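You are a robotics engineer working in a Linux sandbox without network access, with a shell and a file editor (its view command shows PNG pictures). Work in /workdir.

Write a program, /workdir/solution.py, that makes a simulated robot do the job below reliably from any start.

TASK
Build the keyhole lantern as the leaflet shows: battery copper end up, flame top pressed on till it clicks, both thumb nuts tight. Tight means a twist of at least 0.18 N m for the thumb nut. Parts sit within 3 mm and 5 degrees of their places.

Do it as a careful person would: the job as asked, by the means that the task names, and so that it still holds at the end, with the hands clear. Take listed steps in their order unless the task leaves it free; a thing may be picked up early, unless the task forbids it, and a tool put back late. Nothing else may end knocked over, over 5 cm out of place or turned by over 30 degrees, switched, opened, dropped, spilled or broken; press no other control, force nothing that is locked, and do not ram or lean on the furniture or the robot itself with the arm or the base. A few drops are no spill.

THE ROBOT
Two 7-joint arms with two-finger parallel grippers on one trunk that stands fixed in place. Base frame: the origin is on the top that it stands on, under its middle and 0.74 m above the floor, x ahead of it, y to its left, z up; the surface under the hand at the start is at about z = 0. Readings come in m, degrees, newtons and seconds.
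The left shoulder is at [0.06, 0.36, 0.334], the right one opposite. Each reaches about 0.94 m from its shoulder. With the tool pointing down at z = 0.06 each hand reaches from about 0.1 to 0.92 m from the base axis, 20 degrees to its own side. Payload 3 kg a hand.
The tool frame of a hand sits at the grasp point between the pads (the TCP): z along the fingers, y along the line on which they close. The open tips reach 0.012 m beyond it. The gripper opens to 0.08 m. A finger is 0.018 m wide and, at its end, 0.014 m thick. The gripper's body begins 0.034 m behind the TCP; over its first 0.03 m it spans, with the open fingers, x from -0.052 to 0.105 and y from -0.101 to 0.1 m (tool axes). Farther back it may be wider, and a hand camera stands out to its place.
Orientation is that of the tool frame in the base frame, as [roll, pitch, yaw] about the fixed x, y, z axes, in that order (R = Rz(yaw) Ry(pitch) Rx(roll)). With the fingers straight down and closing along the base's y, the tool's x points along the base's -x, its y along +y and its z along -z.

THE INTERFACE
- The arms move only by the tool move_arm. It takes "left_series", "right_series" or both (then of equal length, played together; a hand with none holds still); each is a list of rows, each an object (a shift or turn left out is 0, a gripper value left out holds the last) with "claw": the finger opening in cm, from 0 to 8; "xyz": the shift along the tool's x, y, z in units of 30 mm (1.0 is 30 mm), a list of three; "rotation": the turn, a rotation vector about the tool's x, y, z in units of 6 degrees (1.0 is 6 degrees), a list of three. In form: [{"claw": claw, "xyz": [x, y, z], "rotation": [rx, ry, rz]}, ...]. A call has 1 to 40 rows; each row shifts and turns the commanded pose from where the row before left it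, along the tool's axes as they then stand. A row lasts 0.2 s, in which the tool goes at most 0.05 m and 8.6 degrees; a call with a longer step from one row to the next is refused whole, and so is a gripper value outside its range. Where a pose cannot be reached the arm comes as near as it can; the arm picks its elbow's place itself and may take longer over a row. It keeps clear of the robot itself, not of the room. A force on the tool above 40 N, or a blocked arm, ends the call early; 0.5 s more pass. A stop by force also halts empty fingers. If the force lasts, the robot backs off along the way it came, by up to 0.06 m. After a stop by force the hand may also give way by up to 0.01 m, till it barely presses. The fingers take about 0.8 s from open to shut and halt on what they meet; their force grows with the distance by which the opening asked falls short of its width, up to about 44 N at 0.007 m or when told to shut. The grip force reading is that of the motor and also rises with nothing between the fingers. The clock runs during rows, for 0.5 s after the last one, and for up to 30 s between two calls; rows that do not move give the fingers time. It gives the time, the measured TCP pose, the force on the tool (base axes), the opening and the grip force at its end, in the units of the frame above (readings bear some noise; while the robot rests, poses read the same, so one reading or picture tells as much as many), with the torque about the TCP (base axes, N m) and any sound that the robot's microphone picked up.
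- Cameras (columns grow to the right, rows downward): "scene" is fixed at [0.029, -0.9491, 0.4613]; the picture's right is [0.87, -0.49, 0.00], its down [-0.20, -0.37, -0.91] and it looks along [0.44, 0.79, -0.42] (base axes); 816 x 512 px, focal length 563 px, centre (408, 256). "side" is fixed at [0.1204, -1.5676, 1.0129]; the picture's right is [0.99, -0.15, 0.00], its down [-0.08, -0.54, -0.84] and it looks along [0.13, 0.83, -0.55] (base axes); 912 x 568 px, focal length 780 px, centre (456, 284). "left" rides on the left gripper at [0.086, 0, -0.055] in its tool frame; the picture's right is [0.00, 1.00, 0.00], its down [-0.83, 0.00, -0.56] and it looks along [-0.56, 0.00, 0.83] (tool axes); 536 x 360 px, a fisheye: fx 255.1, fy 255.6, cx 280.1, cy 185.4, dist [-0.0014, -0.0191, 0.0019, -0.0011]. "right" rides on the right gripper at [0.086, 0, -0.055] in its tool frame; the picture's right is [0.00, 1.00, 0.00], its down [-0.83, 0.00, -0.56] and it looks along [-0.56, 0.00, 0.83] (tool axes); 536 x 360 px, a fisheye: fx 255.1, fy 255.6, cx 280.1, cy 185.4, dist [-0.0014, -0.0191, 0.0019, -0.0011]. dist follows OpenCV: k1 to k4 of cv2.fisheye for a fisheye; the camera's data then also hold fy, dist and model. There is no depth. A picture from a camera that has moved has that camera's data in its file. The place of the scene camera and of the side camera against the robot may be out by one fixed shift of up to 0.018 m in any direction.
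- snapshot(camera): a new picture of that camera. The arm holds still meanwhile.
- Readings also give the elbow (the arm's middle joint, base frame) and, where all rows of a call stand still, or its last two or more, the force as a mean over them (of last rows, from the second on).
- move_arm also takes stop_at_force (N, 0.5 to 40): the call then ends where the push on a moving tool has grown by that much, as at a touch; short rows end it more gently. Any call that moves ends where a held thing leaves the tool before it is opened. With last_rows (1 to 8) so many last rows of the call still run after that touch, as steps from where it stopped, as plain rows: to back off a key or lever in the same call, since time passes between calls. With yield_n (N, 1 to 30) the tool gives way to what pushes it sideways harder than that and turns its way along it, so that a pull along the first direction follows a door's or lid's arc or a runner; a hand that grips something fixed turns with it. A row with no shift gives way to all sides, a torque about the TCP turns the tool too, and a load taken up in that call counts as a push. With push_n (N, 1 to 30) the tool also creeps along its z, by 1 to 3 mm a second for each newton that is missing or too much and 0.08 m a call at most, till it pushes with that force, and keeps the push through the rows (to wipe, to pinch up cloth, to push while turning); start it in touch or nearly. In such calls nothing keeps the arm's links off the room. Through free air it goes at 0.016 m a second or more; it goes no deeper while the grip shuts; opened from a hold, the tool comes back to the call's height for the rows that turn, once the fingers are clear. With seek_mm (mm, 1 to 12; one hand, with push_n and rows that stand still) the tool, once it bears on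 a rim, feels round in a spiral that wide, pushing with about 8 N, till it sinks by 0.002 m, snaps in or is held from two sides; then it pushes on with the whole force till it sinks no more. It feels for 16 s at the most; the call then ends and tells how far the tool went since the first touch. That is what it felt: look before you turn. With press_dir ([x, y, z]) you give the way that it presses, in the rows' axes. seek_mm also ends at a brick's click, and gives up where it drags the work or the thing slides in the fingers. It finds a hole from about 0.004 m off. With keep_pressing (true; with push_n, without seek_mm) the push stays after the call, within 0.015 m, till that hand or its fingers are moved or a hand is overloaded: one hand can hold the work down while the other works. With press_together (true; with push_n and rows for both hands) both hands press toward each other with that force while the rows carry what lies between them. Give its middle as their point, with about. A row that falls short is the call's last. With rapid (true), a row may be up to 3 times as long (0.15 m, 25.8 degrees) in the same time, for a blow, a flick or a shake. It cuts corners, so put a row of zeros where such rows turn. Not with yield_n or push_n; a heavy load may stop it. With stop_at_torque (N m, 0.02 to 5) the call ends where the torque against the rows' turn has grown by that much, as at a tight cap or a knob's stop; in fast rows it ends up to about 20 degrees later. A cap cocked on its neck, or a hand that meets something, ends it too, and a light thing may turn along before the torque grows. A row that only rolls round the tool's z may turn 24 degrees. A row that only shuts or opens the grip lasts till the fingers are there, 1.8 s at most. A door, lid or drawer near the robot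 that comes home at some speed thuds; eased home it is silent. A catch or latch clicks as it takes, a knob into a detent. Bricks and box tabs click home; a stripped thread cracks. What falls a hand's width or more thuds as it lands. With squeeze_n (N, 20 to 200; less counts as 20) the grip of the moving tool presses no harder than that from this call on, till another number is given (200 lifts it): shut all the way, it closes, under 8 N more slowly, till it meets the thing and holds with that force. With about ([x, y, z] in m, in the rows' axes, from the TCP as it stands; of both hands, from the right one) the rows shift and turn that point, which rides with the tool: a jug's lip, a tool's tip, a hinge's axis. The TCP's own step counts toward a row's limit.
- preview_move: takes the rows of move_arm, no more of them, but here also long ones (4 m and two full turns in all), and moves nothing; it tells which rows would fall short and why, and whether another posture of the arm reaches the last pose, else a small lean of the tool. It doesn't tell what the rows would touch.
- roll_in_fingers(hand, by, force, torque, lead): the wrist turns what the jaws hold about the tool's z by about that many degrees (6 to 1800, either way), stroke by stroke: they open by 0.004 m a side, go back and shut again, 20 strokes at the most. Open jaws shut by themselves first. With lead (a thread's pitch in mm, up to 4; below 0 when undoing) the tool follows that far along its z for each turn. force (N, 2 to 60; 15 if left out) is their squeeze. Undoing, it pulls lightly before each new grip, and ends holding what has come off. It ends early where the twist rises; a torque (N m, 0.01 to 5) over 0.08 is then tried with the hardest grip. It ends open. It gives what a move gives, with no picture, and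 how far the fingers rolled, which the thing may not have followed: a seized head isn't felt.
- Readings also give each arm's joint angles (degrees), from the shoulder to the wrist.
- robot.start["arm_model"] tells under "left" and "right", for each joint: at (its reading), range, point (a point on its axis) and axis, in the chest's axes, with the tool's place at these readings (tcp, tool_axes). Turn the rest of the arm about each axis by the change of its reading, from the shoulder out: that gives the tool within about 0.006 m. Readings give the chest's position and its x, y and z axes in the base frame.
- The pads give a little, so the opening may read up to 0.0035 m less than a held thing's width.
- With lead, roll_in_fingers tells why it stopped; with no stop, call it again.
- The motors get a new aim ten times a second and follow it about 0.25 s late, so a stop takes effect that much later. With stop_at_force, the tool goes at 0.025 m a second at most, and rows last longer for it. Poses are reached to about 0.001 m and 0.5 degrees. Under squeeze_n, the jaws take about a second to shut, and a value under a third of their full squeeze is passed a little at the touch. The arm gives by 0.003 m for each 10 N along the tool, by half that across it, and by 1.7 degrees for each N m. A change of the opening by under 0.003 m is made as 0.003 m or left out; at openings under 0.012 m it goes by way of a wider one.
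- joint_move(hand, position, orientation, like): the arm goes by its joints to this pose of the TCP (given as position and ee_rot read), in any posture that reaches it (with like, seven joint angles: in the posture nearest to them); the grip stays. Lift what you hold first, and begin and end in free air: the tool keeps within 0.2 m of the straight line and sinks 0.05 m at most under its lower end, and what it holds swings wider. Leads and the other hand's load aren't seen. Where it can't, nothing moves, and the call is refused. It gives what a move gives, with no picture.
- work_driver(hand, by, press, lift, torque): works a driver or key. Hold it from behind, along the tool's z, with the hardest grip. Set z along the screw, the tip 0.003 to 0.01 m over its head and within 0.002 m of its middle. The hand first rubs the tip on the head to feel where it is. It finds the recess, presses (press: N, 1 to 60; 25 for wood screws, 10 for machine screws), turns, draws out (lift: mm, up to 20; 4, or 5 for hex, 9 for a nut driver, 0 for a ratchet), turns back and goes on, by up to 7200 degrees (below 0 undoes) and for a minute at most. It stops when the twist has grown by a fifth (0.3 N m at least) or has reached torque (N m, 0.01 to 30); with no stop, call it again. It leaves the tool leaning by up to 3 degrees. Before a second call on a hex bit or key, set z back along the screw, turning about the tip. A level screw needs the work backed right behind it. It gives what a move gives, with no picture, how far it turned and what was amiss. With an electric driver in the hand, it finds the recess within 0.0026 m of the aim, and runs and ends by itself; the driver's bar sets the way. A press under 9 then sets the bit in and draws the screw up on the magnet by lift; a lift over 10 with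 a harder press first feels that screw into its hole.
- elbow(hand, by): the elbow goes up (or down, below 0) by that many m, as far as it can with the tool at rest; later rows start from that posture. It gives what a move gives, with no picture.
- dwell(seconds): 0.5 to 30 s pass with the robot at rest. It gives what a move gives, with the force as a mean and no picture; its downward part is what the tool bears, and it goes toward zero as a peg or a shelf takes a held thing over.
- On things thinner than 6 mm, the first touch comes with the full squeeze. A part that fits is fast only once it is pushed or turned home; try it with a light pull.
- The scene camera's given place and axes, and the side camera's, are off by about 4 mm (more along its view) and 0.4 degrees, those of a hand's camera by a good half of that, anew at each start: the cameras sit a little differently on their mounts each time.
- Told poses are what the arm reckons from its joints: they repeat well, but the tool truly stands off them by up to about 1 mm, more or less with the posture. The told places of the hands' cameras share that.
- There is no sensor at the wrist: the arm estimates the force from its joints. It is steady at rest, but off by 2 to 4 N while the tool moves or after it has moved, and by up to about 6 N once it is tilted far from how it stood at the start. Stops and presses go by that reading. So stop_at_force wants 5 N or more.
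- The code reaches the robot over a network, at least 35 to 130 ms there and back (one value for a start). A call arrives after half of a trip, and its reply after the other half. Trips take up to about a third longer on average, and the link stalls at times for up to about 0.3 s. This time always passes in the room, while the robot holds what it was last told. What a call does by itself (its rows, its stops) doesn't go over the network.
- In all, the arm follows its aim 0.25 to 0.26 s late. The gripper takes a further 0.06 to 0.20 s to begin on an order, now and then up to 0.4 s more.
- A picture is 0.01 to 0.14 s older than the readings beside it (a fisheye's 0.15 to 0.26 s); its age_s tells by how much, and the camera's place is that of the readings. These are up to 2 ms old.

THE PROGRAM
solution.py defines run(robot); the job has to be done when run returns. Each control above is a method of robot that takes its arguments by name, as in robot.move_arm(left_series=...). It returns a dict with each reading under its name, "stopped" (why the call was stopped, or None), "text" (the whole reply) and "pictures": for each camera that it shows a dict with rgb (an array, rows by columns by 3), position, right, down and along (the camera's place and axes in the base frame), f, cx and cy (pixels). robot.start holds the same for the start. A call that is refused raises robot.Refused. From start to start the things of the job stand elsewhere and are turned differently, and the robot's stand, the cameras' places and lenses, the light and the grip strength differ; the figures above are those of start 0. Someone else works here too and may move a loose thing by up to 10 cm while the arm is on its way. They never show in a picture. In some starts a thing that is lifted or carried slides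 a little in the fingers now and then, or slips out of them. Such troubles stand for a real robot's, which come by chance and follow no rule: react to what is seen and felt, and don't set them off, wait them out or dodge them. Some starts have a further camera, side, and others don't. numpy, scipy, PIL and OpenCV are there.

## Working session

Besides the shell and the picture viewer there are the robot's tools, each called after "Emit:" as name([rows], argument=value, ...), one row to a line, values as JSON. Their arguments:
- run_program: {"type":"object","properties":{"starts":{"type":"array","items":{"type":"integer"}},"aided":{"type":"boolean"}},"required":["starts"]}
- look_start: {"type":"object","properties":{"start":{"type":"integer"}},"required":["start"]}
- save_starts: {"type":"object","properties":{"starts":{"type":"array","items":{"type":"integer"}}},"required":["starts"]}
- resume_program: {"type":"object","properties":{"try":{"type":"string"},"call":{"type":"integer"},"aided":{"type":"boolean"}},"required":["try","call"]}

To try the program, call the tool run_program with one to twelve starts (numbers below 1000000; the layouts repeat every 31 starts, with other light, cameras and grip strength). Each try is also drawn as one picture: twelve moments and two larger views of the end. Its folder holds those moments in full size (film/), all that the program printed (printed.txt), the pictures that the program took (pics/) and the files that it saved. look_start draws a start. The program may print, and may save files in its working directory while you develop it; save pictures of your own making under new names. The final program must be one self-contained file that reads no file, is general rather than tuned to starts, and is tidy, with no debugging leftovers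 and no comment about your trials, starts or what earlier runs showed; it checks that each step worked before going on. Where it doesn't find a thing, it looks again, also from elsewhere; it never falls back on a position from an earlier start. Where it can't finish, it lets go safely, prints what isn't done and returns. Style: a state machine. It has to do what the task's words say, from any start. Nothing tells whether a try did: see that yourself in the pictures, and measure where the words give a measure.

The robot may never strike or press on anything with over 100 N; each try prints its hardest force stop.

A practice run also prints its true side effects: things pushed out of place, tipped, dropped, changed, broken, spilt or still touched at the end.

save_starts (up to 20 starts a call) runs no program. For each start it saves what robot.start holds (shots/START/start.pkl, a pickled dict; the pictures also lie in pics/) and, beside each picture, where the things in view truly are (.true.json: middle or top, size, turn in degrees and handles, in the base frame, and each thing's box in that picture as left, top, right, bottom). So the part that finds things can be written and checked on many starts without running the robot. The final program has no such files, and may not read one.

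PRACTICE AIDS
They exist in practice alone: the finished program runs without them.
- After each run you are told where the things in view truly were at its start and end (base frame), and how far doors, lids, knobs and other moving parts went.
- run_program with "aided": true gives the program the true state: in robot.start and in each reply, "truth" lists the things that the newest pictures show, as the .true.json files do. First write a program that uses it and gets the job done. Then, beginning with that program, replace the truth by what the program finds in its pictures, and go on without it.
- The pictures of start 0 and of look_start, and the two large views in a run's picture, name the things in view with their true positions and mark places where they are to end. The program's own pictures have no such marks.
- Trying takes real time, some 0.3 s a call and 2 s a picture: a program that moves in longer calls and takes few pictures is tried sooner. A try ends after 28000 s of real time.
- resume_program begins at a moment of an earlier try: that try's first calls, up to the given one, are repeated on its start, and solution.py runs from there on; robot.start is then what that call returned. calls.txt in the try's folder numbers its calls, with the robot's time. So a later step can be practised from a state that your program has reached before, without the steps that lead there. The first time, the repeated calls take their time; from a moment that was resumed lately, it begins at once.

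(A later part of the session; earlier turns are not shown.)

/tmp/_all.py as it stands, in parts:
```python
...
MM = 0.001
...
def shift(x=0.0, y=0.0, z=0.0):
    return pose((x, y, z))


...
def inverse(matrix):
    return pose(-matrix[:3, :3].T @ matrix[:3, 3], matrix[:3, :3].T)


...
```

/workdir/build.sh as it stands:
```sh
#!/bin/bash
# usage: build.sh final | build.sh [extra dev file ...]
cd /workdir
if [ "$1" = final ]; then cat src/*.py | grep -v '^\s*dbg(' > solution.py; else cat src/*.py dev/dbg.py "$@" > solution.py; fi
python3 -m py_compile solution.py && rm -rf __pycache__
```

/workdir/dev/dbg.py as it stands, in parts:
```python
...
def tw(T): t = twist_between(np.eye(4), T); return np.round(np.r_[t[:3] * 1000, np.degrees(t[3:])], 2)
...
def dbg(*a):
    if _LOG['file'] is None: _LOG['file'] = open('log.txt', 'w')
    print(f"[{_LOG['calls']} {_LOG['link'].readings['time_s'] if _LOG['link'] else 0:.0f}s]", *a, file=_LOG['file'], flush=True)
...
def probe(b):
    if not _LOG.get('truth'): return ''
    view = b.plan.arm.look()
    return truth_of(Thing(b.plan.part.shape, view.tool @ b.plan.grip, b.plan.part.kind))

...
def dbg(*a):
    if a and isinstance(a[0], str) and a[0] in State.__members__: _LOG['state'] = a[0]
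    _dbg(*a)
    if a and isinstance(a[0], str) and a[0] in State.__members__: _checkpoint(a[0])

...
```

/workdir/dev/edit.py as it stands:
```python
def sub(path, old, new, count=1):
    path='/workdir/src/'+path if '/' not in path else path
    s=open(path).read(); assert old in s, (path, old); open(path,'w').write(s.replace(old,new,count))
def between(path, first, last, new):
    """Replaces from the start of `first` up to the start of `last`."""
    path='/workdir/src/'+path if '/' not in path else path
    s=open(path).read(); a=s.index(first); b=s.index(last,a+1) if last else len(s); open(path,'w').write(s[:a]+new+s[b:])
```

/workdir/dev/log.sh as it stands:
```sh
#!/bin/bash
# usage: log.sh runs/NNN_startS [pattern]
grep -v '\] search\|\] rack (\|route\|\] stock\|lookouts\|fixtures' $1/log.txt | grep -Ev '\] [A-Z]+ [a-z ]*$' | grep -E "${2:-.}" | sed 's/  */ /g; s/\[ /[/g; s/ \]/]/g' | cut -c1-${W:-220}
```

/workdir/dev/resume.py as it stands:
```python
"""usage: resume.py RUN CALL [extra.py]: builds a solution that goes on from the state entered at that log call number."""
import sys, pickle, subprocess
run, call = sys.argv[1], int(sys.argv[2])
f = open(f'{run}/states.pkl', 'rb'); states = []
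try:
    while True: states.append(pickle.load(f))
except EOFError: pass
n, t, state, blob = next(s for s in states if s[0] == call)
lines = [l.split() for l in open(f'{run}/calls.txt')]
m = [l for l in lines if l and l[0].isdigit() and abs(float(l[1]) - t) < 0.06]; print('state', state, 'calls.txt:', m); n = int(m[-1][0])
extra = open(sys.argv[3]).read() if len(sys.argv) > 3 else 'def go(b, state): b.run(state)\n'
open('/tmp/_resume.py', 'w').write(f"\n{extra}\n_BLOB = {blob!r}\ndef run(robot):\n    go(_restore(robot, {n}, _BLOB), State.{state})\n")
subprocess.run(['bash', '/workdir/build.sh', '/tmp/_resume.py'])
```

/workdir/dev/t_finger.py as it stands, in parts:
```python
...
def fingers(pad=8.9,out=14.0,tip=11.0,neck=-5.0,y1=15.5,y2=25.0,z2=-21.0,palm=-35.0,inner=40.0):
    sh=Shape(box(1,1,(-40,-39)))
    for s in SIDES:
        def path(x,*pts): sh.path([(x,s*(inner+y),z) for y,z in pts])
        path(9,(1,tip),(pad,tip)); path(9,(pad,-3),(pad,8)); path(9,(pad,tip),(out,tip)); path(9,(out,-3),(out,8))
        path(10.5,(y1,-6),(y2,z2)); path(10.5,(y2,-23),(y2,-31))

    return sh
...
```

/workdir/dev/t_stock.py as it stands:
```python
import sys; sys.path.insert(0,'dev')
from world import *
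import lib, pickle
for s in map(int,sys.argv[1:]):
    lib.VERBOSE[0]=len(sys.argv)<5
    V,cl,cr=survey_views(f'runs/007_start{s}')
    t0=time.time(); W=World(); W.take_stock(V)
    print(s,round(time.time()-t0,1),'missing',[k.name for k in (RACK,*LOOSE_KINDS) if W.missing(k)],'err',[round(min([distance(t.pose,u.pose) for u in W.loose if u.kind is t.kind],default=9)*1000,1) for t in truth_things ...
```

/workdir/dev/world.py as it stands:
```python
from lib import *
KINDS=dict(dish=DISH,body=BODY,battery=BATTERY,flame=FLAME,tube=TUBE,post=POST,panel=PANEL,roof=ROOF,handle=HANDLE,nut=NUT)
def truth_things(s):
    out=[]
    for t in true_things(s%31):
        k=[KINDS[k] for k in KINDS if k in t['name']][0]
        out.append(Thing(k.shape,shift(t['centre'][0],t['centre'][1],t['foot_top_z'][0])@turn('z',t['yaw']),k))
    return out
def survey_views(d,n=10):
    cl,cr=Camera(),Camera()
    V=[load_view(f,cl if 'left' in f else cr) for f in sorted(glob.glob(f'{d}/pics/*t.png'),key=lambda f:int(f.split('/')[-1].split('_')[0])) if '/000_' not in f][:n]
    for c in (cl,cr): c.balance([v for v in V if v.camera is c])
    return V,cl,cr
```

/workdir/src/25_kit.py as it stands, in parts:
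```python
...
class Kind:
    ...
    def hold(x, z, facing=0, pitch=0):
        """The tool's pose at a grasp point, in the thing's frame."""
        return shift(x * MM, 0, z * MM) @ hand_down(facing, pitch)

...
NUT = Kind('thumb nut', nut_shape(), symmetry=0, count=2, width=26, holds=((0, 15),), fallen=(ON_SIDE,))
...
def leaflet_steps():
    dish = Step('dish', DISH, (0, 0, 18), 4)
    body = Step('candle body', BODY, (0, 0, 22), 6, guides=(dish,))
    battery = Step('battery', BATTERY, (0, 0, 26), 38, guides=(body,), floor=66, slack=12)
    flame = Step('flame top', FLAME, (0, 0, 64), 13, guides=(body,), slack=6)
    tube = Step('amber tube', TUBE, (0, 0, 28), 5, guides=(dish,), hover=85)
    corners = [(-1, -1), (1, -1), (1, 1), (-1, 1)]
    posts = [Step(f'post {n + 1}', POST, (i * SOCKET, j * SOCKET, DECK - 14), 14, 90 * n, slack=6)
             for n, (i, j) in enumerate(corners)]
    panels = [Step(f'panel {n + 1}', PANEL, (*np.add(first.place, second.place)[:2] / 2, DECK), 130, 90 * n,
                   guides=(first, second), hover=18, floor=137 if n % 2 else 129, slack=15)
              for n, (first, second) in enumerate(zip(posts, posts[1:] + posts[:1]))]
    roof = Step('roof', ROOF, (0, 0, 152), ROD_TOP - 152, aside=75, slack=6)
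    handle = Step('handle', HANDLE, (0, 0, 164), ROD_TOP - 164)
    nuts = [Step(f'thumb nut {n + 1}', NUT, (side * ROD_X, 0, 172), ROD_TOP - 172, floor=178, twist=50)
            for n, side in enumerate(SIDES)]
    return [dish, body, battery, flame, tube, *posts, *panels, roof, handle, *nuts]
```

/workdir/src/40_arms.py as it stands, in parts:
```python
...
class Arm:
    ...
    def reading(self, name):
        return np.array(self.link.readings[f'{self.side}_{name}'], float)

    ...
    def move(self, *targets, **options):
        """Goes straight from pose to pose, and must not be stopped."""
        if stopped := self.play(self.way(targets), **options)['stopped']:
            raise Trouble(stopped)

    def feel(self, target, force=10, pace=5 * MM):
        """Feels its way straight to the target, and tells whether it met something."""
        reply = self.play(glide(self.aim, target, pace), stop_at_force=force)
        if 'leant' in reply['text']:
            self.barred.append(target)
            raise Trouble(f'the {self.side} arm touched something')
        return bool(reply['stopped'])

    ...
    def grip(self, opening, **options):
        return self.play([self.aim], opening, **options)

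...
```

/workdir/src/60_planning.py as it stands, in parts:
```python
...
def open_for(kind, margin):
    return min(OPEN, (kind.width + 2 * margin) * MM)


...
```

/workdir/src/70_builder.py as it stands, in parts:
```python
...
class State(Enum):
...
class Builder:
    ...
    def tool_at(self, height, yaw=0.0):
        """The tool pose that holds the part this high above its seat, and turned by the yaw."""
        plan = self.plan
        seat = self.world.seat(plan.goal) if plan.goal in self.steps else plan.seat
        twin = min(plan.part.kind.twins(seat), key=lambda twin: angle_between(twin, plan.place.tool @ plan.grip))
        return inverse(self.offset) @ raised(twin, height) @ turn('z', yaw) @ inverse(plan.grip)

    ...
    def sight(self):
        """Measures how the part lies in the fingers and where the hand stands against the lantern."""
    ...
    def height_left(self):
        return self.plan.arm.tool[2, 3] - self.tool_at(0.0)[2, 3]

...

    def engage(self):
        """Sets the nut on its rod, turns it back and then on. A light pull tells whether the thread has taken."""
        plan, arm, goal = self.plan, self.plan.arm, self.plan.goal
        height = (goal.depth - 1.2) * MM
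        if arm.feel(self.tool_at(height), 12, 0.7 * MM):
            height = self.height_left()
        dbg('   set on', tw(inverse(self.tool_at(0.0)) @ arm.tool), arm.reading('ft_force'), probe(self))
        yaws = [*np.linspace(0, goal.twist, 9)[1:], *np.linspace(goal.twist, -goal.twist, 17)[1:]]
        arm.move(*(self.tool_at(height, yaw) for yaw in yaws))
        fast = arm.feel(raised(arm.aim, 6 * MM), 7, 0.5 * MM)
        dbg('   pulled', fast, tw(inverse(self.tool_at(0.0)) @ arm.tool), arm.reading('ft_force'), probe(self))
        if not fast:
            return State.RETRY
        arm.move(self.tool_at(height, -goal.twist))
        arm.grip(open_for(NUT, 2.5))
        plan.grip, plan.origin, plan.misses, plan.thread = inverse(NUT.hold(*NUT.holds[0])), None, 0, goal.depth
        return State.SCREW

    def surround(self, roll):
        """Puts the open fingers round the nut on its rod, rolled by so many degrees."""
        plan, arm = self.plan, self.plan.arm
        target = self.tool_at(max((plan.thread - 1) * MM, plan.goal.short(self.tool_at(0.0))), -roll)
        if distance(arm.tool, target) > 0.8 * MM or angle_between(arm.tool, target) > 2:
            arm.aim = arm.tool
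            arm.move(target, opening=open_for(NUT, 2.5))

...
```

```bash
cd /workdir && sed -i 's/W.take_stock(V)/W.take_stock(V, None)/' dev/t_stock.py dev/t_plan.py; for s in 3 7; do W=190 bash dev/log.sh runs/031_start$s 'error|set on|pulled|TROUBLE|said|stopped|held' | head -34; echo; done
```

```text
[61 97s] held 0.8 0.73 [0.02 0.04 0.]
[65 100s] held 0.78 0.71 [0.02 0.03 0.]
[93 131s] held 0.62 0.65 [0.01 0.43 0.]
[97 134s] held 0.76 0.68 [0. -0.01 0.]
[98 136s] error 3.2
[102 140s] set on [-0.07 -0.57 -7.11 -0.25 -0.13 -0.08] [-1. 1.2 5.2] TRUE-est [-1. -0.6 0.5] yaw -93.5 tilt 1 z [0.179, 0.196]
[106 150s] pulled False [0.06 0.01 -11.21 0.17 0.17 49.92] [-1.4 2. -0.8] TRUE-est [-1.5 -0.5 0.7] yaw -93.5 tilt 3 z [0.182, 0.201]
[109 154s] held 0.49 0.50 [0.06 0.15 3.47]
[110 155s] error 0
[114 159s] set on [-0.66 -0.39 -6.04 0.06 -0.09 0.23] [-0.2 1.4 0.6] TRUE-est [-0.1 -1.2 0.4] yaw -94.2 tilt 0 z [0.178, 0.195]
[118 169s] pulled False [-1.31 0.21 -10.61 3.17 0.12 49.54] [0.3 2.7 -5.1] TRUE-est [-0.9 -0.2 0.9] yaw -135.8 tilt 0 z [0.183, 0.2]
[121 172s] held 0.55 0.48 [0. -0.14 3.19]
[122 174s] error -1.7
[124 177s] stopped: stopped in row 7 (right hand): the force on the tool passed its limit at 40 N (the readings are from after the
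[126 178s] set on [-1.82 0.79 -11.49 0.08 -0.09 -0.29] [-1.4 0.9 1.2] TRUE-est [-0.3 -1.3 3.] yaw -134.7 tilt 1 z [0.186, 0.204]
[130 188s] pulled False [-1.26 0.58 -16.53 2.33 -0.2 49.52] [-1. 0.7 -4.9] TRUE-est [-1.5 -0.3 3.] yaw -134.8 tilt 2 z [0.191, 0.209]
[133 191s] held 0.23 0.44 [0.12 1.36 3.35]
[134 193s] stopped: stopped in row 3 (right hand): the force on the tool changed by as much as was asked; the commanded pose now l
[134 193s] error 0
[136 197s] stopped: stopped in row 10 (right hand): the force on the tool changed by as much as was asked; the commanded pose now 
[138 198s] set on [-1.53 1.38 -14.56 0.13 0.49 -0.15] [-0.1 1.7 1.6] TRUE-est [-0.4 -1.3 1.3] yaw -135.1 tilt 1 z [0.186, 0.203]
[142 207s] pulled False [-2.55 -0.07 -20.18 6.78 0.05 49.5] [-0.8 0.8 -5.] TRUE-est [-1.9 -0.3 1.4] yaw -135.4 tilt 4 z [0.191, 0.21]
[145 211s] held 0.62 0.54 [0. 0.04 0.]
[146 213s] stopped: stopped in row 2 (right hand): the force on the tool changed by as much as was asked; the commanded pose now l
[146 213s] error 0
[148 216s] stopped: stopped in row 9 (right hand): the force on the tool changed by as much as was asked; the commanded pose now l
[150 217s] set on [-1.94 -0.3 -15.02 0.19 -0.06 -0.23] [-0.8 1.6 0.2] TRUE-est [-1.4 -2.1 1.6] yaw -134.7 tilt 2 z [0.187, 0.205]
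[154 226s] pulled False [-2.37 -0.13 -19.8 5.54 0.05 50.02] [0.6 1.6 -4.] TRUE-est [-2.1 -0.6 1.] yaw -134.2 tilt 5 z [0.19, 0.21]
[157 230s] held 0.51 0.49 [0. -0.25 0.]
[158 232s] error 0
[162 236s] set on [-1.27 -1.51 -10.02 -0.4 -0.11 0.37] [1.8 -1.6 9.2] TRUE-est [-1. -2. 1.3] yaw -135.2 tilt 3 z [0.183, 0.202]
[166 245s] pulled False [-0.93 -1.72 -11.07 6.46 -0.18 49.6] [3.9 -3.4 9.4] TRUE-est [-3.1 -1.7 0.8] yaw -133.5 tilt 3 z [0.183, 0.202]
[166 245s] TROUBLE the thumb nut 1 does not go in
[170 253s] stopped: stopped in row 5 (right hand): the held thing left the tool; the commanded pose is now the measured one

[66 103s] held 0.67 0.64 [0.01 0.31 0.]
[70 107s] held 0.67 0.63 [0. 0.26 0.]
[71 109s] error 3.2
[75 113s] set on [-0.17 0.37 -7.13 -0.1 -0.19 0.27] [-0.5 1.5 3.] TRUE-est [-0.1 -0.1 0.] yaw -14.8 tilt 0 z [0.179, 0.196]
[79 123s] pulled False [0. -0.24 -11.53 -0.12 -0.08 49.97] [0.3 0.9 -0.1] TRUE-est [1. 0.1 0.7] yaw -14.1 tilt 0 z [0.183, 0.2]
[82 126s] held 0.62 0.55 [0.01 0.29 0.]
[83 128s] error 0
[87 132s] set on [0.14 0.05 -6.39 0.09 -0.09 0.16] [-0.6 0. 1.7] TRUE-est [0.6 -0.6 0.4] yaw -15.9 tilt 0 z [0.178, 0.196]
[91 142s] pulled False [0.23 -0.45 -11.99 -0.36 -0.07 49.66] [-0.5 3.2 -6.2] TRUE-est [-0.5 -0.7 -0.3] yaw 298.6 tilt 0 z [0.184, 0.201]
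[94 145s] held 0.49 0.59 [-0. 0.64 -0.]
[95 147s] stopped: stopped in row 2 (left hand): the force on the tool changed by as much as was asked; the commanded pose now li
[95 147s] error -1.7
[97 150s] stopped: stopped in row 8 (left hand): the force on the tool changed by as much as was asked; the commanded pose now li
[99 151s] set on [-0.47 0.68 -13.4 -0.32 -0.26 -0.05] [2.5 -0.9 2.] TRUE-est [-0.2 -1.2 -0.3] yaw -61.2 tilt 2 z [0.185, 0.203]
[103 161s] pulled False [1.16 -0.84 -18.7 -0.03 0.04 50.15] [1. 0.7 -4.9] TRUE-est [-1.1 -0.9 -0.2] yaw 299.1 tilt 4 z [0.19, 0.209]
[106 165s] held 0.61 0.60 [-0. 0.42 -0.]
[107 167s] stopped: stopped in row 2 (left hand): the force on the tool changed by as much as was asked; the commanded pose now li
[107 167s] error 0
[111 171s] set on [0.34 -0.24 -11.56 0.05 -0.07 -0.38] [-1.5 3.5 17.9] TRUE-est [0.4 -1.5 0.6] yaw -62.4 tilt 2 z [0.185, 0.204]
[115 181s] pulled False [-0.61 0.63 -8.86 -0.68 -0.49 50.11] [-1.5 1.3 13.1] TRUE-est [-0.2 -0.2 3.1] yaw 295.1 tilt 2 z [0.185, 0.203]
[118 184s] held 0.1 0.54 [0. 3.81 -0.]
[119 186s] stopped: stopped in row 2 (left hand): the force on the tool changed by as much as was asked; the commanded pose now li
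[119 186s] error 0
[121 189s] stopped: stopped in row 6 (left hand): the force on the tool changed by as much as was asked; the commanded pose now li
[123 190s] set on [0.78 -0.77 -13.62 -0.03 0.23 0.14] [0.6 -1.5 1.3] TRUE-est [-0.4 -1.1 0.1] yaw -67.0 tilt 3 z [0.185, 0.204]
[127 199s] pulled False [0.65 0.04 -18.33 0.83 0.29 50.14] [1.3 1.3 -4.3] TRUE-est [-0.5 -0.8 -0.5] yaw 290.1 tilt 4 z [0.189, 0.208]
[130 203s] held 0.59 0.61 [-0. -0.3 -0.]
[131 205s] stopped: stopped in row 2 (left hand): the force on the tool changed by as much as was asked; the commanded pose now li
[131 205s] error 0
[133 207s] stopped: stopped in row 6 (left hand): the force on the tool changed by as much as was asked; the commanded pose now li
[135 208s] set on [-0.04 0.28 -12.59 0.2 -0.06 -0.16] [-0.7 1.2 0.9] TRUE-est [-0.4 -1.2 0.1] yaw -73.3 tilt 2 z [0.184, 0.203]
[139 218s] pulled False [1.64 -0.23 -17.78 -1.4 -1.22 49.73] [0.6 1.1 -4.2] TRUE-est [-0.8 -0.4 -0.5] yaw 285.7 tilt 4 z [0.19, 0.209]
[139 218s] TROUBLE the thumb nut 1 does not go in
[143 225s] stopped: stopped in row 4 (left hand): the held thing left the tool; the commanded pose is now the measured one
```

View /workdir/runs/031_start3/film.png

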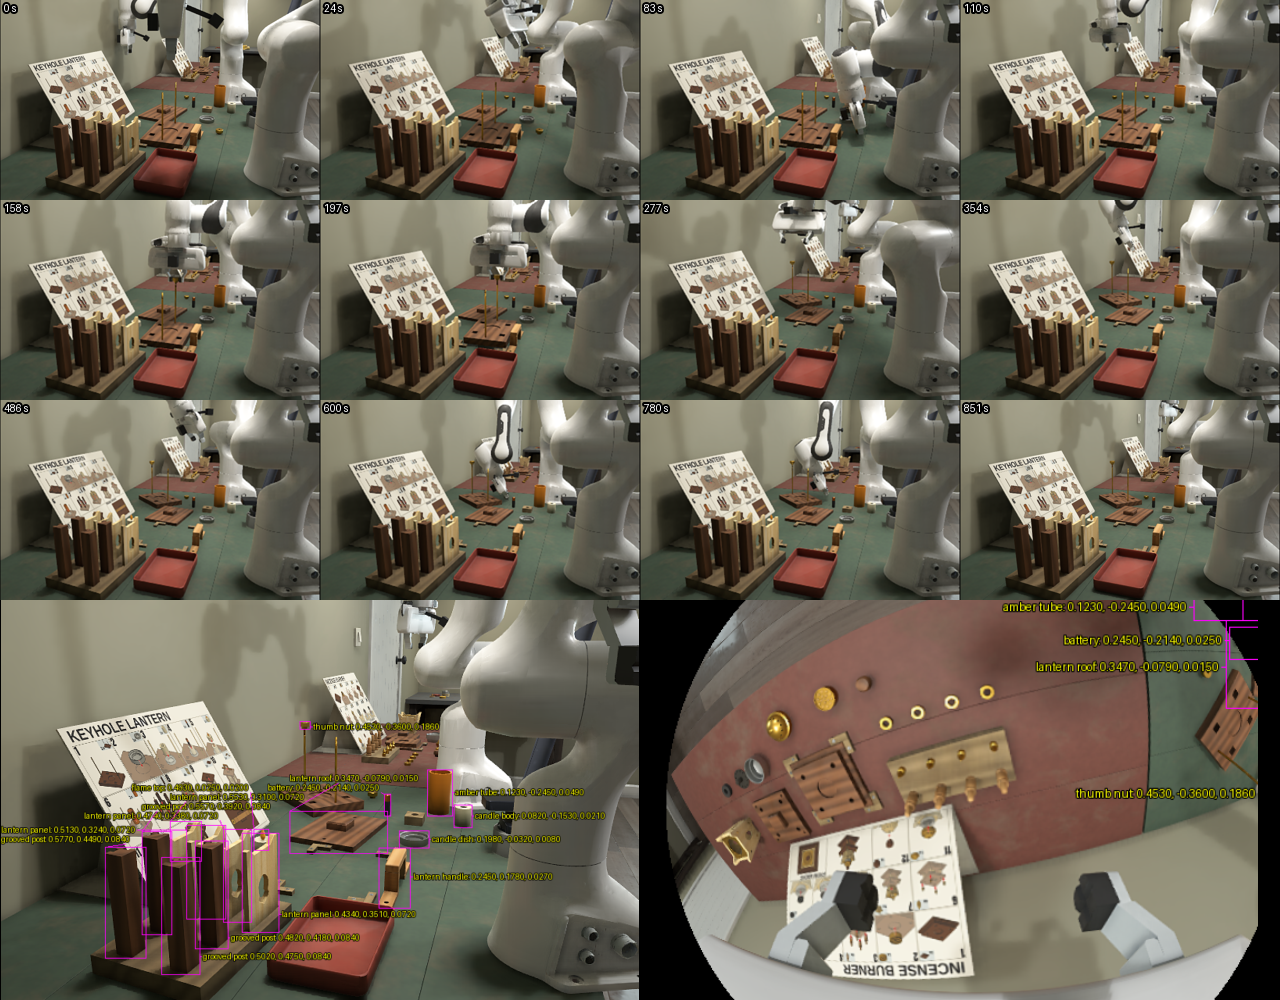

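```bash
cd /workdir
cat > /tmp/x1.py <<'EOF'
def go(b, state):
    b.steps[:] = b.steps[-2:]
    arm = b.plan.arm; part = b.plan.part; goal = b.plan.goal
    def say(t, r=None):
        f = arm.reading('ft_force'); h = tw(inverse(b.tool_at(0)) @ arm.tool)[[0,1,2,5]].round(2); tq = arm.reading('ft_torque')[2]
        print(t, h, f, tq, probe(b), b.link.sounds); b.link.sounds = ''
    def at(h, x=0, y=0, yaw=0): return b.tool_at(h * MM, yaw) @ shift(x * MM, y * MM)
    for x, y in ((3, 0), (0, 3), (-3, 0), (0, -3)):
        arm.move(at(10, x, y)); arm.feel(at(4.8, x, y), 12, 0.7 * MM); say(f'set {x} {y}')
        for s in (0.75, 0.5, 0.25, 0):
            arm.move(at(4.8, x * s, y * s)); say(f'   slid {s}')
        arm.move(at(8)); say('   lift 8')
        arm.move(at(12)); say('   lift 12')
        if arm.reading('ft_force')[2] < -3:
            arm.move(at(9, yaw=20)); say('   back')
            arm.move(at(12, yaw=20)); say('   back')
        arm.move(at(16)); b.sight()
EOF
grep -n 'ENGAGE' runs/031_start7/log.txt | head -1; python3 dev/resume.py runs/031_start7 71 /tmp/x1.py
```

```text
67:[71 109s] ENGAGE thumb nut
state ENGAGE calls.txt: [['71', '108.9', 's', 'move_arm']]
```

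Emit:
resume_program(try="031_start7", call=71, aided=true)

```text
start 7: the program ran to its end; ended at 181 s after 100 calls; force stops 0; side effects: ln nut0 is still touched; picture: runs/032_start7/film.png
truly, at the start (base frame, m): grooved post middle [0.437, 0.512, 0.084], turned -98.0 degrees; lantern panel middle [0.395, 0.378, 0.072], turned -98.0 degrees; grooved post middle [0.516, 0.501, 0.084], turned -98.0 degrees; lantern panel middle [0.436, 0.372, 0.072], turned -98.0 degrees; grooved post middle [0.429, 0.453, 0.084], turned -98.0 degrees; lantern panel middle [0.478, 0.366, 0.072], turned -98.0 degrees; grooved post middle [0.508, 0.442, 0.084], turned -98.0 degrees; lantern panel middle [0.52, 0.36, 0.072], turned -98.0 degrees; candle dish middle [0.178, 0.039, 0.008], turned 168.0 degrees; candle body middle [0.221, -0.254, 0.021], turned -97.0 degrees; battery middle [0.46, -0.207, 0.025], turned 158.0 degrees; amber tube middle [0.287, -0.028, 0.049], turned -102.0 degrees; lantern roof middle [0.456, -0.073, 0.015], turned -96.0 degrees; lantern handle middle [0.491, 0.165, 0.027], turned -121.0 degrees; flame top middle [0.108, -0.034, 0.02], turned 176.0 degrees; thumb nut middle [0.3, -0.158, 0.009], turned -149.0 degrees
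truly, at the end (base frame, m): grooved post middle [0.437, 0.512, 0.084], turned -98.0 degrees; lantern panel middle [0.395, 0.378, 0.072], turned -98.0 degrees; grooved post middle [0.516, 0.501, 0.084], turned -98.0 degrees; lantern panel middle [0.436, 0.372, 0.072], turned -98.0 degrees; grooved post middle [0.429, 0.453, 0.084], turned -98.0 degrees; lantern panel middle [0.478, 0.366, 0.072], turned -98.0 degrees; grooved post middle [0.508, 0.442, 0.084], turned -98.0 degrees; lantern panel middle [0.52, 0.36, 0.072], turned -98.0 degrees; candle dish middle [0.178, 0.039, 0.008], turned 168.0 degrees; candle body middle [0.221, -0.254, 0.021], turned -97.0 degrees; battery middle [0.46, -0.207, 0.025], turned 158.0 degrees; amber tube middle [0.287, -0.028, 0.049], turned -102.0 degrees; lantern roof middle [0.456, -0.073, 0.015], turned -96.0 degrees; lantern handle middle [0.491, 0.165, 0.027], turned -121.0 degrees; flame top middle [0.108, -0.034, 0.02], turned 176.0 degrees; thumb nut middle [0.334, 0.072, 0.197], turned -109.0 degrees
 3 [-0.07  2.95 -8.06  0.3 ] [-3.1 -0.2  6.5] 0.17 TRUE-est [ 0.4 -0.7 -1.2] yaw -14.8 tilt 0 z [0.179, 0.196] 
   slid 0.75 [-0.07  2.95 -8.06  0.2 ] [0.1 1.7 6.3] 0.16 TRUE-est [-0.6 -1.6 -1.3] yaw -14.8 tilt 0 z [0.179, 0.196] 
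   slid 0.5 [-0.17  2.86 -8.06  0.2 ] [0.1 1.5 6.4] 0.16 TRUE-est [-0.4 -1.6 -1.2] yaw -14.8 tilt 0 z [0.179, 0.196] 
   slid 0.25 [-0.14  1.95 -8.16  0.2 ] [1.1 1.1 5.4] 0.12 TRUE-est [ 0.3 -0.6 -1.1] yaw -14.9 tilt 0 z [0.179, 0.196] 
   slid 0 [ 0.51 -0.3  -5.76  0.3 ] [-1.7  2.1  0.8] 0.02 TRUE-est [ 0.3 -0.2  0.8] yaw -15.2 tilt 0 z [0.178, 0.195] 
   lift 8 [ 0.15  0.23 -8.66 -0.1 ] [-0.8  1.2 -1.1] 0.11 TRUE-est [ 0.4 -0.2  0.3] yaw -15.2 tilt 1 z [0.181, 0.198] 
   lift 12 [  0.15   0.13 -12.36  -0.1 ] [-0.2  2.1 -1.6] 0.13 TRUE-est [ 0.3 -0.1  0.3] yaw -15.2 tilt 1 z [0.184, 0.202] 
set -3 0 [-3.06  0.6  -7.58 -0.08] [-2.3  3.5  6.1] 0.1 TRUE-est [ 0.2 -0.3 -0.7] yaw -15.2 tilt 1 z [0.179, 0.196] 
   slid 0.75 [-3.06  0.6  -7.58 -0.08] [-1.8  3.4  5.9] 0.09 TRUE-est [ 0.  -0.2 -0.7] yaw -15.2 tilt 1 z [0.179, 0.196] 
   slid 0.5 [-2.86  0.59 -7.58  0.02] [-0.4  0.4  4.6] 0.12 TRUE-est [ 0.3 -0.3 -0.8] yaw -15.1 tilt 0 z [0.179, 0.196] 
   slid 0.25 [-0.43 -0.48 -6.08 -0.08] [-2.4  4.2  4.2] 0.03 TRUE-est [-0.3 -0.9  0. ] yaw -15.2 tilt 0 z [0.178, 0.195] 
   slid 0 [-0.43 -0.48 -6.08 -0.08] [-1.8  2.9  1. ] 0.03 TRUE-est [-0.3 -0.9  0. ] yaw -15.2 tilt 0 z [0.178, 0.195] 
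   lift 8 [-0.44  0.62 -9.48 -0.08] [-0.1  2.2 -0.2] -0.04 TRUE-est [-0.3 -0.7 -0.3] yaw -15.2 tilt 0 z [0.181, 0.198] 
   lift 12 [ -0.15   0.3  -13.08  -0.08] [-0.1  1.8 -1.3] 0.0 TRUE-est [ 0.1 -1.2  0.8] yaw -15.2 tilt 0 z [0.185, 0.202] 
set 0 -3 [-0.4  -2.74 -7.83 -0.11] [0.1 0.9 4.1] 0.13 TRUE-est [-0.3 -0.7 -1. ] yaw -15.2 tilt 0 z [0.179, 0.196] 
   slid 0.75 [-0.4  -2.74 -7.83 -0.11] [0.1 0.8 3.8] 0.15 TRUE-est [-0.3 -0.7 -1. ] yaw -15.2 tilt 0 z [0.179, 0.196] 
   slid 0.5 [ 0.14 -0.68 -6.83 -0.11] [2.3 0.  1.4] 0.17 TRUE-est [ 0.2 -0.1 -0.1] yaw -15.2 tilt 0 z [0.178, 0.195] 
   slid 0.25 [ 0.14 -0.58 -6.83 -0.11] [1.9 0.2 1.2] 0.18 TRUE-est [-0. -0. -1.] yaw -15.2 tilt 0 z [0.178, 0.195] 
   slid 0 [ 0.06 -0.37 -6.63 -0.01] [-1.9  0.9  1.3] 0.15 TRUE-est [ 0.4 -0.8 -1. ] yaw -15.2 tilt 0 z [0.178, 0.195] 
   lift 8 [ 0.1   0.13 -9.33 -0.11] [0.3 0.7 0.4] 0.1 TRUE-est [ 0.1 -1.  -0.9] yaw -15.2 tilt 0 z [0.181, 0.198] 
   lift 12 [ -0.01  -0.27 -13.93  -0.11] [ 0.9  1.6 -0.6] 0.12 TRUE-est [ 0.5 -0.2 -0.7] yaw -15.2 tilt 0 z [0.185, 0.202]
```

```bash
cd /workdir
cat > /tmp/e.py <<'EOF'
exec(open('dev/edit.py').read())
B='70_builder.py'
between(B, "    def engage(self):", "    def surround(", '''    def engage(self):
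        """Sets the nut on the tip of its rod and starts it. From then on it is not lifted, as the lantern would come along."""
        plan, arm, goal = self.plan, self.plan.arm, self.plan.goal
        height = (goal.depth - 1.2) * MM
        arm.feel(self.tool_at(height), 12, 0.7 * MM)
        dbg('   set on', tw(inverse(self.tool_at(0.0)) @ arm.tool), arm.reading('ft_force'), probe(self))
        if self.height_left() > (goal.depth + goal.slack) * MM:
            return State.RETRY
        plan.origin = None
        arm.move(*(self.tool_at(height, yaw) for yaw in np.linspace(0, -goal.twist, 9)[1:]))
        arm.grip(open_for(NUT, 2.5))
        plan.grip, plan.misses, plan.thread = inverse(NUT.hold(*NUT.holds[0])), 0, goal.depth
        return State.SCREW

''')
sub('25_kit.py', "floor=178, twist=50", "floor=178, slack=1.3, twist=50")
EOF
python3 /tmp/e.py && bash build.sh
```

```text
(no output)
```

Emit:
run_program(starts=[3,7])

```text
start 3: the program ran to its end; ended at 1897 s after 1385 calls; force stops 0; side effects: none; picture: runs/033_start3/film.png
truly, at the start (base frame, m): grooved post middle [0.502, 0.475, 0.084], turned -109.0 degrees; lantern panel middle [0.434, 0.351, 0.072], turned -109.0 degrees; grooved post middle [0.577, 0.449, 0.084], turned -109.0 degrees; lantern panel middle [0.474, 0.338, 0.072], turned -109.0 degrees; grooved post middle [0.482, 0.418, 0.084], turned -109.0 degrees; lantern panel middle [0.513, 0.324, 0.072], turned -109.0 degrees; grooved post middle [0.557, 0.392, 0.084], turned -109.0 degrees; lantern panel middle [0.553, 0.31, 0.072], turned -109.0 degrees; candle dish middle [0.198, -0.032, 0.008], turned -20.0 degrees; candle body middle [0.082, -0.153, 0.021], turned -150.0 degrees; battery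 middle [0.245, -0.214, 0.025], turned -159.0 degrees; amber tube middle [0.123, -0.245, 0.049], turned 26.0 degrees; lantern roof middle [0.377, -0.102, 0.015], turned -114.0 degrees; lantern handle middle [0.252, 0.179, 0.027], turned 76.0 degrees; flame top middle [0.472, 0.042, 0.02], turned 64.0 degrees; thumb nut middle [0.164, 0.094, 0.009], turned -153.0 degrees
truly, at the end (base frame, m): grooved post middle [0.284, 0.101, 0.08], turned -13.0 degrees; lantern panel middle [0.387, 0.124, 0.086], turned 77.0 degrees; grooved post middle [0.306, 0.192, 0.08], turned -104.0 degrees; lantern panel middle [0.295, 0.147, 0.086], turned -103.0 degrees; grooved post middle [0.375, 0.079, 0.08], turned 76.0 degrees; lantern panel middle [0.475, 0.103, 0.015], turned 128.0 degrees; grooved post middle [0.397, 0.169, 0.08], turned 166.0 degrees; lantern panel middle [0.33, 0.089, 0.086], turned 166.0 degrees; candle dish middle [0.341, 0.136, 0.026], turned 72.0 degrees; candle body middle [0.342, 0.136, 0.043], turned 31.0 degrees; amber tube middle [0.342, 0.136, 0.077], turned -2.0 degrees; lantern roof middle [0.34, 0.134, 0.173], turned 76.0 degrees; lantern handle middle [0.341, 0.131, 0.197], turned 76.0 degrees; flame top middle [0.342, 0.136, 0.084], turned 95.0 degrees; thumb nut middle [0.322, 0.059, 0.179], turned -80.0 degrees; thumb nut middle [0.388, -0.36, 0.009], turned -46.0 degrees
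check: the thumb nut is not seen where it was put
align: the thumb nut met something above its seat
retry: the thumb nut 2 does not go in
align: the thumb nut met something above its seat
align: the thumb nut met something above its seat
grasp: the thumb nut is not where it was
align: the thumb nut met something above its seat
align: the thumb nut met something above its seat
align: the thumb nut met something above its seat
Not done: thumb nut 2

start 7: the program ran to its end; ended at 1763 s after 1274 calls; force stops 0; side effects: none; picture: runs/033_start7/film.png
truly, at the start (base frame, m): grooved post middle [0.437, 0.512, 0.084], turned -98.0 degrees; lantern panel middle [0.395, 0.378, 0.072], turned -98.0 degrees; grooved post middle [0.516, 0.501, 0.084], turned -98.0 degrees; lantern panel middle [0.436, 0.372, 0.072], turned -98.0 degrees; grooved post middle [0.429, 0.453, 0.084], turned -98.0 degrees; lantern panel middle [0.478, 0.366, 0.072], turned -98.0 degrees; grooved post middle [0.508, 0.442, 0.084], turned -98.0 degrees; lantern panel middle [0.52, 0.36, 0.072], turned -98.0 degrees; candle dish middle [0.178, 0.039, 0.008], turned 168.0 degrees; candle body middle [0.221, -0.254, 0.021], turned -97.0 degrees; battery middle [0.46, -0.207, 0.025], turned 158.0 degrees; amber tube middle [0.287, -0.028, 0.049], turned -102.0 degrees; lantern roof middle [0.456, -0.073, 0.015], turned -96.0 degrees; lantern handle middle [0.491, 0.165, 0.027], turned -121.0 degrees; flame top middle [0.108, -0.034, 0.02], turned 176.0 degrees; thumb nut middle [0.3, -0.158, 0.009], turned -149.0 degrees
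truly, at the end (base frame, m): grooved post middle [0.289, 0.107, 0.08], turned -4.0 degrees; lantern panel middle [0.386, 0.146, 0.086], turned 86.0 degrees; grooved post middle [0.389, 0.193, 0.08], turned 176.0 degrees; lantern panel middle [0.343, 0.197, 0.086], turned 175.0 degrees; grooved post middle [0.382, 0.1, 0.08], turned 86.0 degrees; lantern panel middle [0.292, 0.153, 0.086], turned -95.0 degrees; grooved post middle [0.296, 0.2, 0.08], turned -94.0 degrees; lantern panel middle [0.336, 0.104, 0.086], turned 176.0 degrees; candle dish middle [0.339, 0.149, 0.026], turned -91.0 degrees; candle body middle [0.34, 0.149, 0.043], turned -117.0 degrees; battery middle [0.34, 0.149, 0.051], turned 138.0 degrees; amber tube middle [0.339, 0.15, 0.077], turned -31.0 degrees; lantern roof middle [0.339, 0.149, 0.173], turned 86.0 degrees; lantern handle middle [0.339, 0.146, 0.197], turned -94.0 degrees; flame top middle [0.34, 0.149, 0.084], turned -144.0 degrees; thumb nut middle [0.333, 0.072, 0.179], turned -161.0 degrees
retry: the thumb nut 2 does not go in
align: the thumb nut met something above its seat
align: the thumb nut met something above its seat
grasp: the thumb nut is not where it was
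approach: the thumb nut is not where it was
retry: the thumb nut 2 does not go in
align: the thumb nut met something above its seat
retry: the thumb nut 2 does not go in
Not done: thumb nut 2
```

```bash
cd /workdir; W=170 bash dev/log.sh runs/033_start7 'plan|inserted|checked|TROUBLE|said|stopped|set on|tight|else|tamped' | head -90
```

```text
[42 55s] plan dish left (177.7,39.9,17.2) yaw 15.0 lean 180.0 5.1
[68 107s] inserted 0 0.3 0.0 [-0.4 0.33 -0.27 0. -0.14 0.2] 
[72 111s] checked [0.22 0.18 0.41 -0.02 -0.02 0.] 0.81 
[73 113s] plan candle body left (221.0,-253.6,39.9) yaw 75.0 lean 165.0 4.8
[96 142s] stopped: stopped in row 6 (left hand): the force on the tool changed by as much as was asked; the commanded pose now li
[96 142s] inserted 0 0.3 0.0 [-0.15 0.85 -0.32 0.16 -0.03 -0.07] 
[100 145s] checked [0.49 -0.17 0.39 -0.01 0.11 0.] 0.77 
[101 147s] plan battery right (460.1,-206.8,52.1) yaw -105.0 lean 180.0 3.8
[127 185s] inserted 0 1.0 0.2 [0.15 0.44 -0.95 0.11 0.1 0.08] 
[131 188s] checked [-0.31 0.29 -0.31 -0.03 -0.03 -0.] 0.68 
[132 190s] plan flame top right (108.0,-33.9,18.4) yaw -15.0 lean 150.0 5.7
[155 223s] stopped: stopped in row 3 (right hand): the force on the tool changed by as much as was asked; the commanded pose now l
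[155 223s] inserted 0 0.8 0.0 [-0.33 -0.26 -0.76 -0. -0.01 -0.17] 
[159 226s] checked [0.49 -0.48 -0.59 0.01 -0.17 -0.] 0.79 
[160 228s] plan flame top left (380.2,-299.4,15.4) yaw -45.0 lean 179.8 1.3
[186 267s] stopped: stopped in row 10 (left hand): the force on the tool changed by as much as was asked; the commanded pose now l
[186 267s] inserted 0 1.1 0.0 [0.2 0.7 -1.05 -0.14 -0.01 0.13] 
[187 270s] said: move_arm heard: snap
[191 274s] checked [-0.23 0.94 -0.11 -0.07 -0.1 0.] 0.61 
[192 276s] plan amber tube right (286.1,-28.1,84.2) yaw -135.0 lean 180.0 0.5
[218 314s] inserted 0 1.1 0.0 [-0.4 -0.33 -1.08 -0.22 0.11 0.19] 
[222 318s] checked [0.55 0.15 0.57 -0.04 -0.06 0.] 0.77 
[223 320s] plan post 1 left (428.1,453.3,142.2) yaw 171.5 lean 180.0 1.0
[249 356s] inserted 0 0.2 0.0 [0.69 0.14 -0.16 -0.02 -0.14 -0.22] 
[253 360s] checked [0.2 -0.05 0.02 0.05 -0.06 0.07] 0.64 
[254 362s] plan handle right (491.0,165.9,48.1) yaw -120.9 lean 180.0 2.7
[281 400s] inserted 0 -0.8 0.0 [-0.29 0.3 0.83 0. -0.2 -0.2] 
[285 403s] checked [0.03 0.39 -0.39 0.06 -0.03 0.19] 0.83 
[286 406s] plan post 2 left (515.6,501.3,142.2) yaw -98.3 lean 180.0 0.6
[311 440s] stopped: stopped in row 10 (left hand): the force on the tool changed by as much as was asked; the commanded pose now l
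[311 440s] inserted 0 0.8 0.0 [0.16 0.06 -0.79 0.07 0.28 -0.08] 
[315 443s] checked [-0.11 0.27 -0.01 0.13 0.22 0.29] 0.66 
[316 445s] plan post 3 left (507.5,442.3,144.1) yaw 171.6 lean 165.0 1.9
[339 472s] inserted 0 0.2 0.0 [-0.12 -0.28 -0.27 -0.24 0.09 0.27] 
[343 476s] else 0.53 0.53 [0.13 -0.04 0.37 0.08 -0.1 0.15]
[343 476s] checked [0.05 -0.05 0.32 0.02 -0.07 0.09] 0.53 
[344 478s] plan post 4 left (436.5,512.4,142.2) yaw -97.3 lean 180.0 0.7
[367 510s] inserted 0 0.2 0.0 [0.21 0.09 -0.22 -0.05 0.04 0.1] 
[371 514s] checked [0.04 -0.05 0.15 -0.01 -0.05 0.1] 0.74 
[372 516s] plan panel 1 left (394.5,378.3,120.2) yaw -97.9 lean 180.0 2.5
[395 553s] inserted 0 8.1 7.9 [0.02 0.17 -8.1 -0.01 -0.15 -0.02] 
[399 556s] checked [0.13 -0.62 0.16 -0.36 0.08 -0.27] 0.82 
[400 558s] plan panel 2 left (438.8,391.5,120.2) yaw 82.0 lean 180.0 3.8
[423 589s] inserted 0 15.6 14.7 [0.28 0.21 -15.57 -0.03 0.04 -0.21] 
[427 592s] checked [-0.21 0.01 -0.16 -0.02 -0.08 -0.46] 0.92 
[428 594s] plan panel 3 right (477.7,366.9,122.1) yaw -98.3 lean 165.0 3.0
[455 639s] inserted 0 7.2 7.4 [-1.66 0.14 -6.97 -0.17 0.02 0.18] 
[459 642s] checked [-0.06 -0.05 0.25 0.01 -0.03 0.3] 0.81 
[460 644s] plan panel 4 left (522.1,379.9,122.1) yaw 81.9 lean 165.0 2.9
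[487 685s] inserted 0 15.5 15.4 [-5.17 -0.2 -14.65 -0.07 0.06 -0.2] 
[491 688s] checked [0.18 -0.37 0.47 0.14 0.04 -0.26] 0.78 
[492 690s] plan roof right (455.4,-72.4,26.1) yaw 174.4 lean 180.0 2.3
[516 729s] inserted 0 0.1 0.0 [-0.18 -0.12 -0.09 0. -0.03 -0.06] 
[520 732s] else 0.54 0.54 [0.26 -0.35 -1.04 0.15 -0.08 0.11]
[520 732s] checked [0.26 -0.34 -1.04 0.12 -0.07 0.11] 0.54 
[521 733s] plan handle right (500.0,-379.7,47.6) yaw -179.8 lean 179.9 0.4
[544 763s] inserted 0 -1.2 0.0 [-0.75 -0.41 1.21 -0.02 -0.02 -0.17] 
[548 766s] checked [0.39 -0.26 -0.76 0.07 -0.17 0.25] 0.71 
[549 767s] plan thumb nut 1 left (300.4,-157.2,14.8) yaw -0.0 lean 180.0 0.6
[578 808s] set on [-0.18 -0.11 -4.86 -0.14 -0.02 0.3] [1.6 1.1 -1.1] 
[635 918s] said: roll_in_fingers fingers rolled: 50.0 | strokes: 1
[646 952s] stopped: the twist at the wrist rose to the torque asked for
[646 952s] said: roll_in_fingers fingers rolled: 22.0 | strokes: 2
[646 952s] tight True 1 
[650 955s] checked [0.85 -0.52 0.38 0.02 0.08 -0.] 0.55 
[651 956s] plan thumb nut 2 right (300.4,-92.7,14.9) yaw 180.0 lean 180.0 0.7
[677 992s] set on [-0.86 0.13 -9.62 0.09 -0.5 -0.02] [-2.1 -3.2 17.8] 
[681 997s] stopped: stopped in row 2 (right hand): the force on the tool changed by as much as was asked; the commanded pose now l
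[682 999s] stopped: stopped in row 11 (right hand): the force on the tool changed by as much as was asked; the commanded pose now 
[682 999s] set on [1.28 -0.1 -14.4 -0.01 0.39 -0.11] [-0.6 -0.4 1.9] 
[686 1003s] stopped: stopped in row 2 (right hand): the force on the tool changed by as much as was asked; the commanded pose now l
[687 1006s] stopped: stopped in row 11 (right hand): the force on the tool changed by as much as was asked; the commanded pose now 
[687 1006s] set on [2.08 -1. -13.87 -0.03 -0.56 0.18] [0.1 -1.8 1.4] 
[691 1010s] stopped: stopped in row 2 (right hand): the force on the tool changed by as much as was asked; the commanded pose now l
[692 1014s] stopped: stopped in row 13 (right hand): the force on the tool changed by as much as was asked; the commanded pose now 
[692 1014s] set on [0.26 0.54 -13.59 0.23 -0.25 -0.2] [-0.6 -1.4 -0.1] 
[696 1018s] stopped: stopped in row 2 (right hand): the force on the tool changed by as much as was asked; the commanded pose now l
[697 1020s] stopped: stopped in row 9 (right hand): the force on the tool changed by as much as was asked; the commanded pose now l
[697 1020s] set on [2.12 0.27 -13.3 -0.11 0.15 -0.02] [-0.5 -2.2 1.4] 
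[701 1024s] stopped: stopped in row 3 (right hand): the force on the tool changed by as much as was asked; the commanded pose now l
[702 1028s] stopped: stopped in row 14 (right hand): the force on the tool changed by as much as was asked; the commanded pose now 
[702 1028s] set on [1.07 -0.79 -14.03 0.09 -0.38 0.09] [-0.5 -0.5 2.8] 
[702 1028s] TROUBLE the thumb nut 2 does not go in
[714 1042s] inserted 0 0.7 0.3 [-0.16 -0.22 -0.76 0. 0.04 -0.] 
[718 1045s] checked [0.27 -0.81 -0.13 0.04 0.04 -0.] 0.58 
[755 1094s] plan thumb nut 2 right (301.8,-93.6,14.4) yaw 30.0 lean 179.9 0.7
[777 1125s] stopped: stopped in row 2 (right hand): the force on the tool changed by as much as was asked; the commanded pose now l
[789 1141s] stopped: stopped in row 3 (right hand): the force on the tool changed by as much as was asked; the commanded pose now l
[789 1141s] inserted 0 0.5 0.0 [-0.73 -0.4 -0.5 -0.02 -0. 0.09] 
[793 1144s] checked [1.09 -0.42 0.02 0.01 0.11 -0.] 0.8 
```

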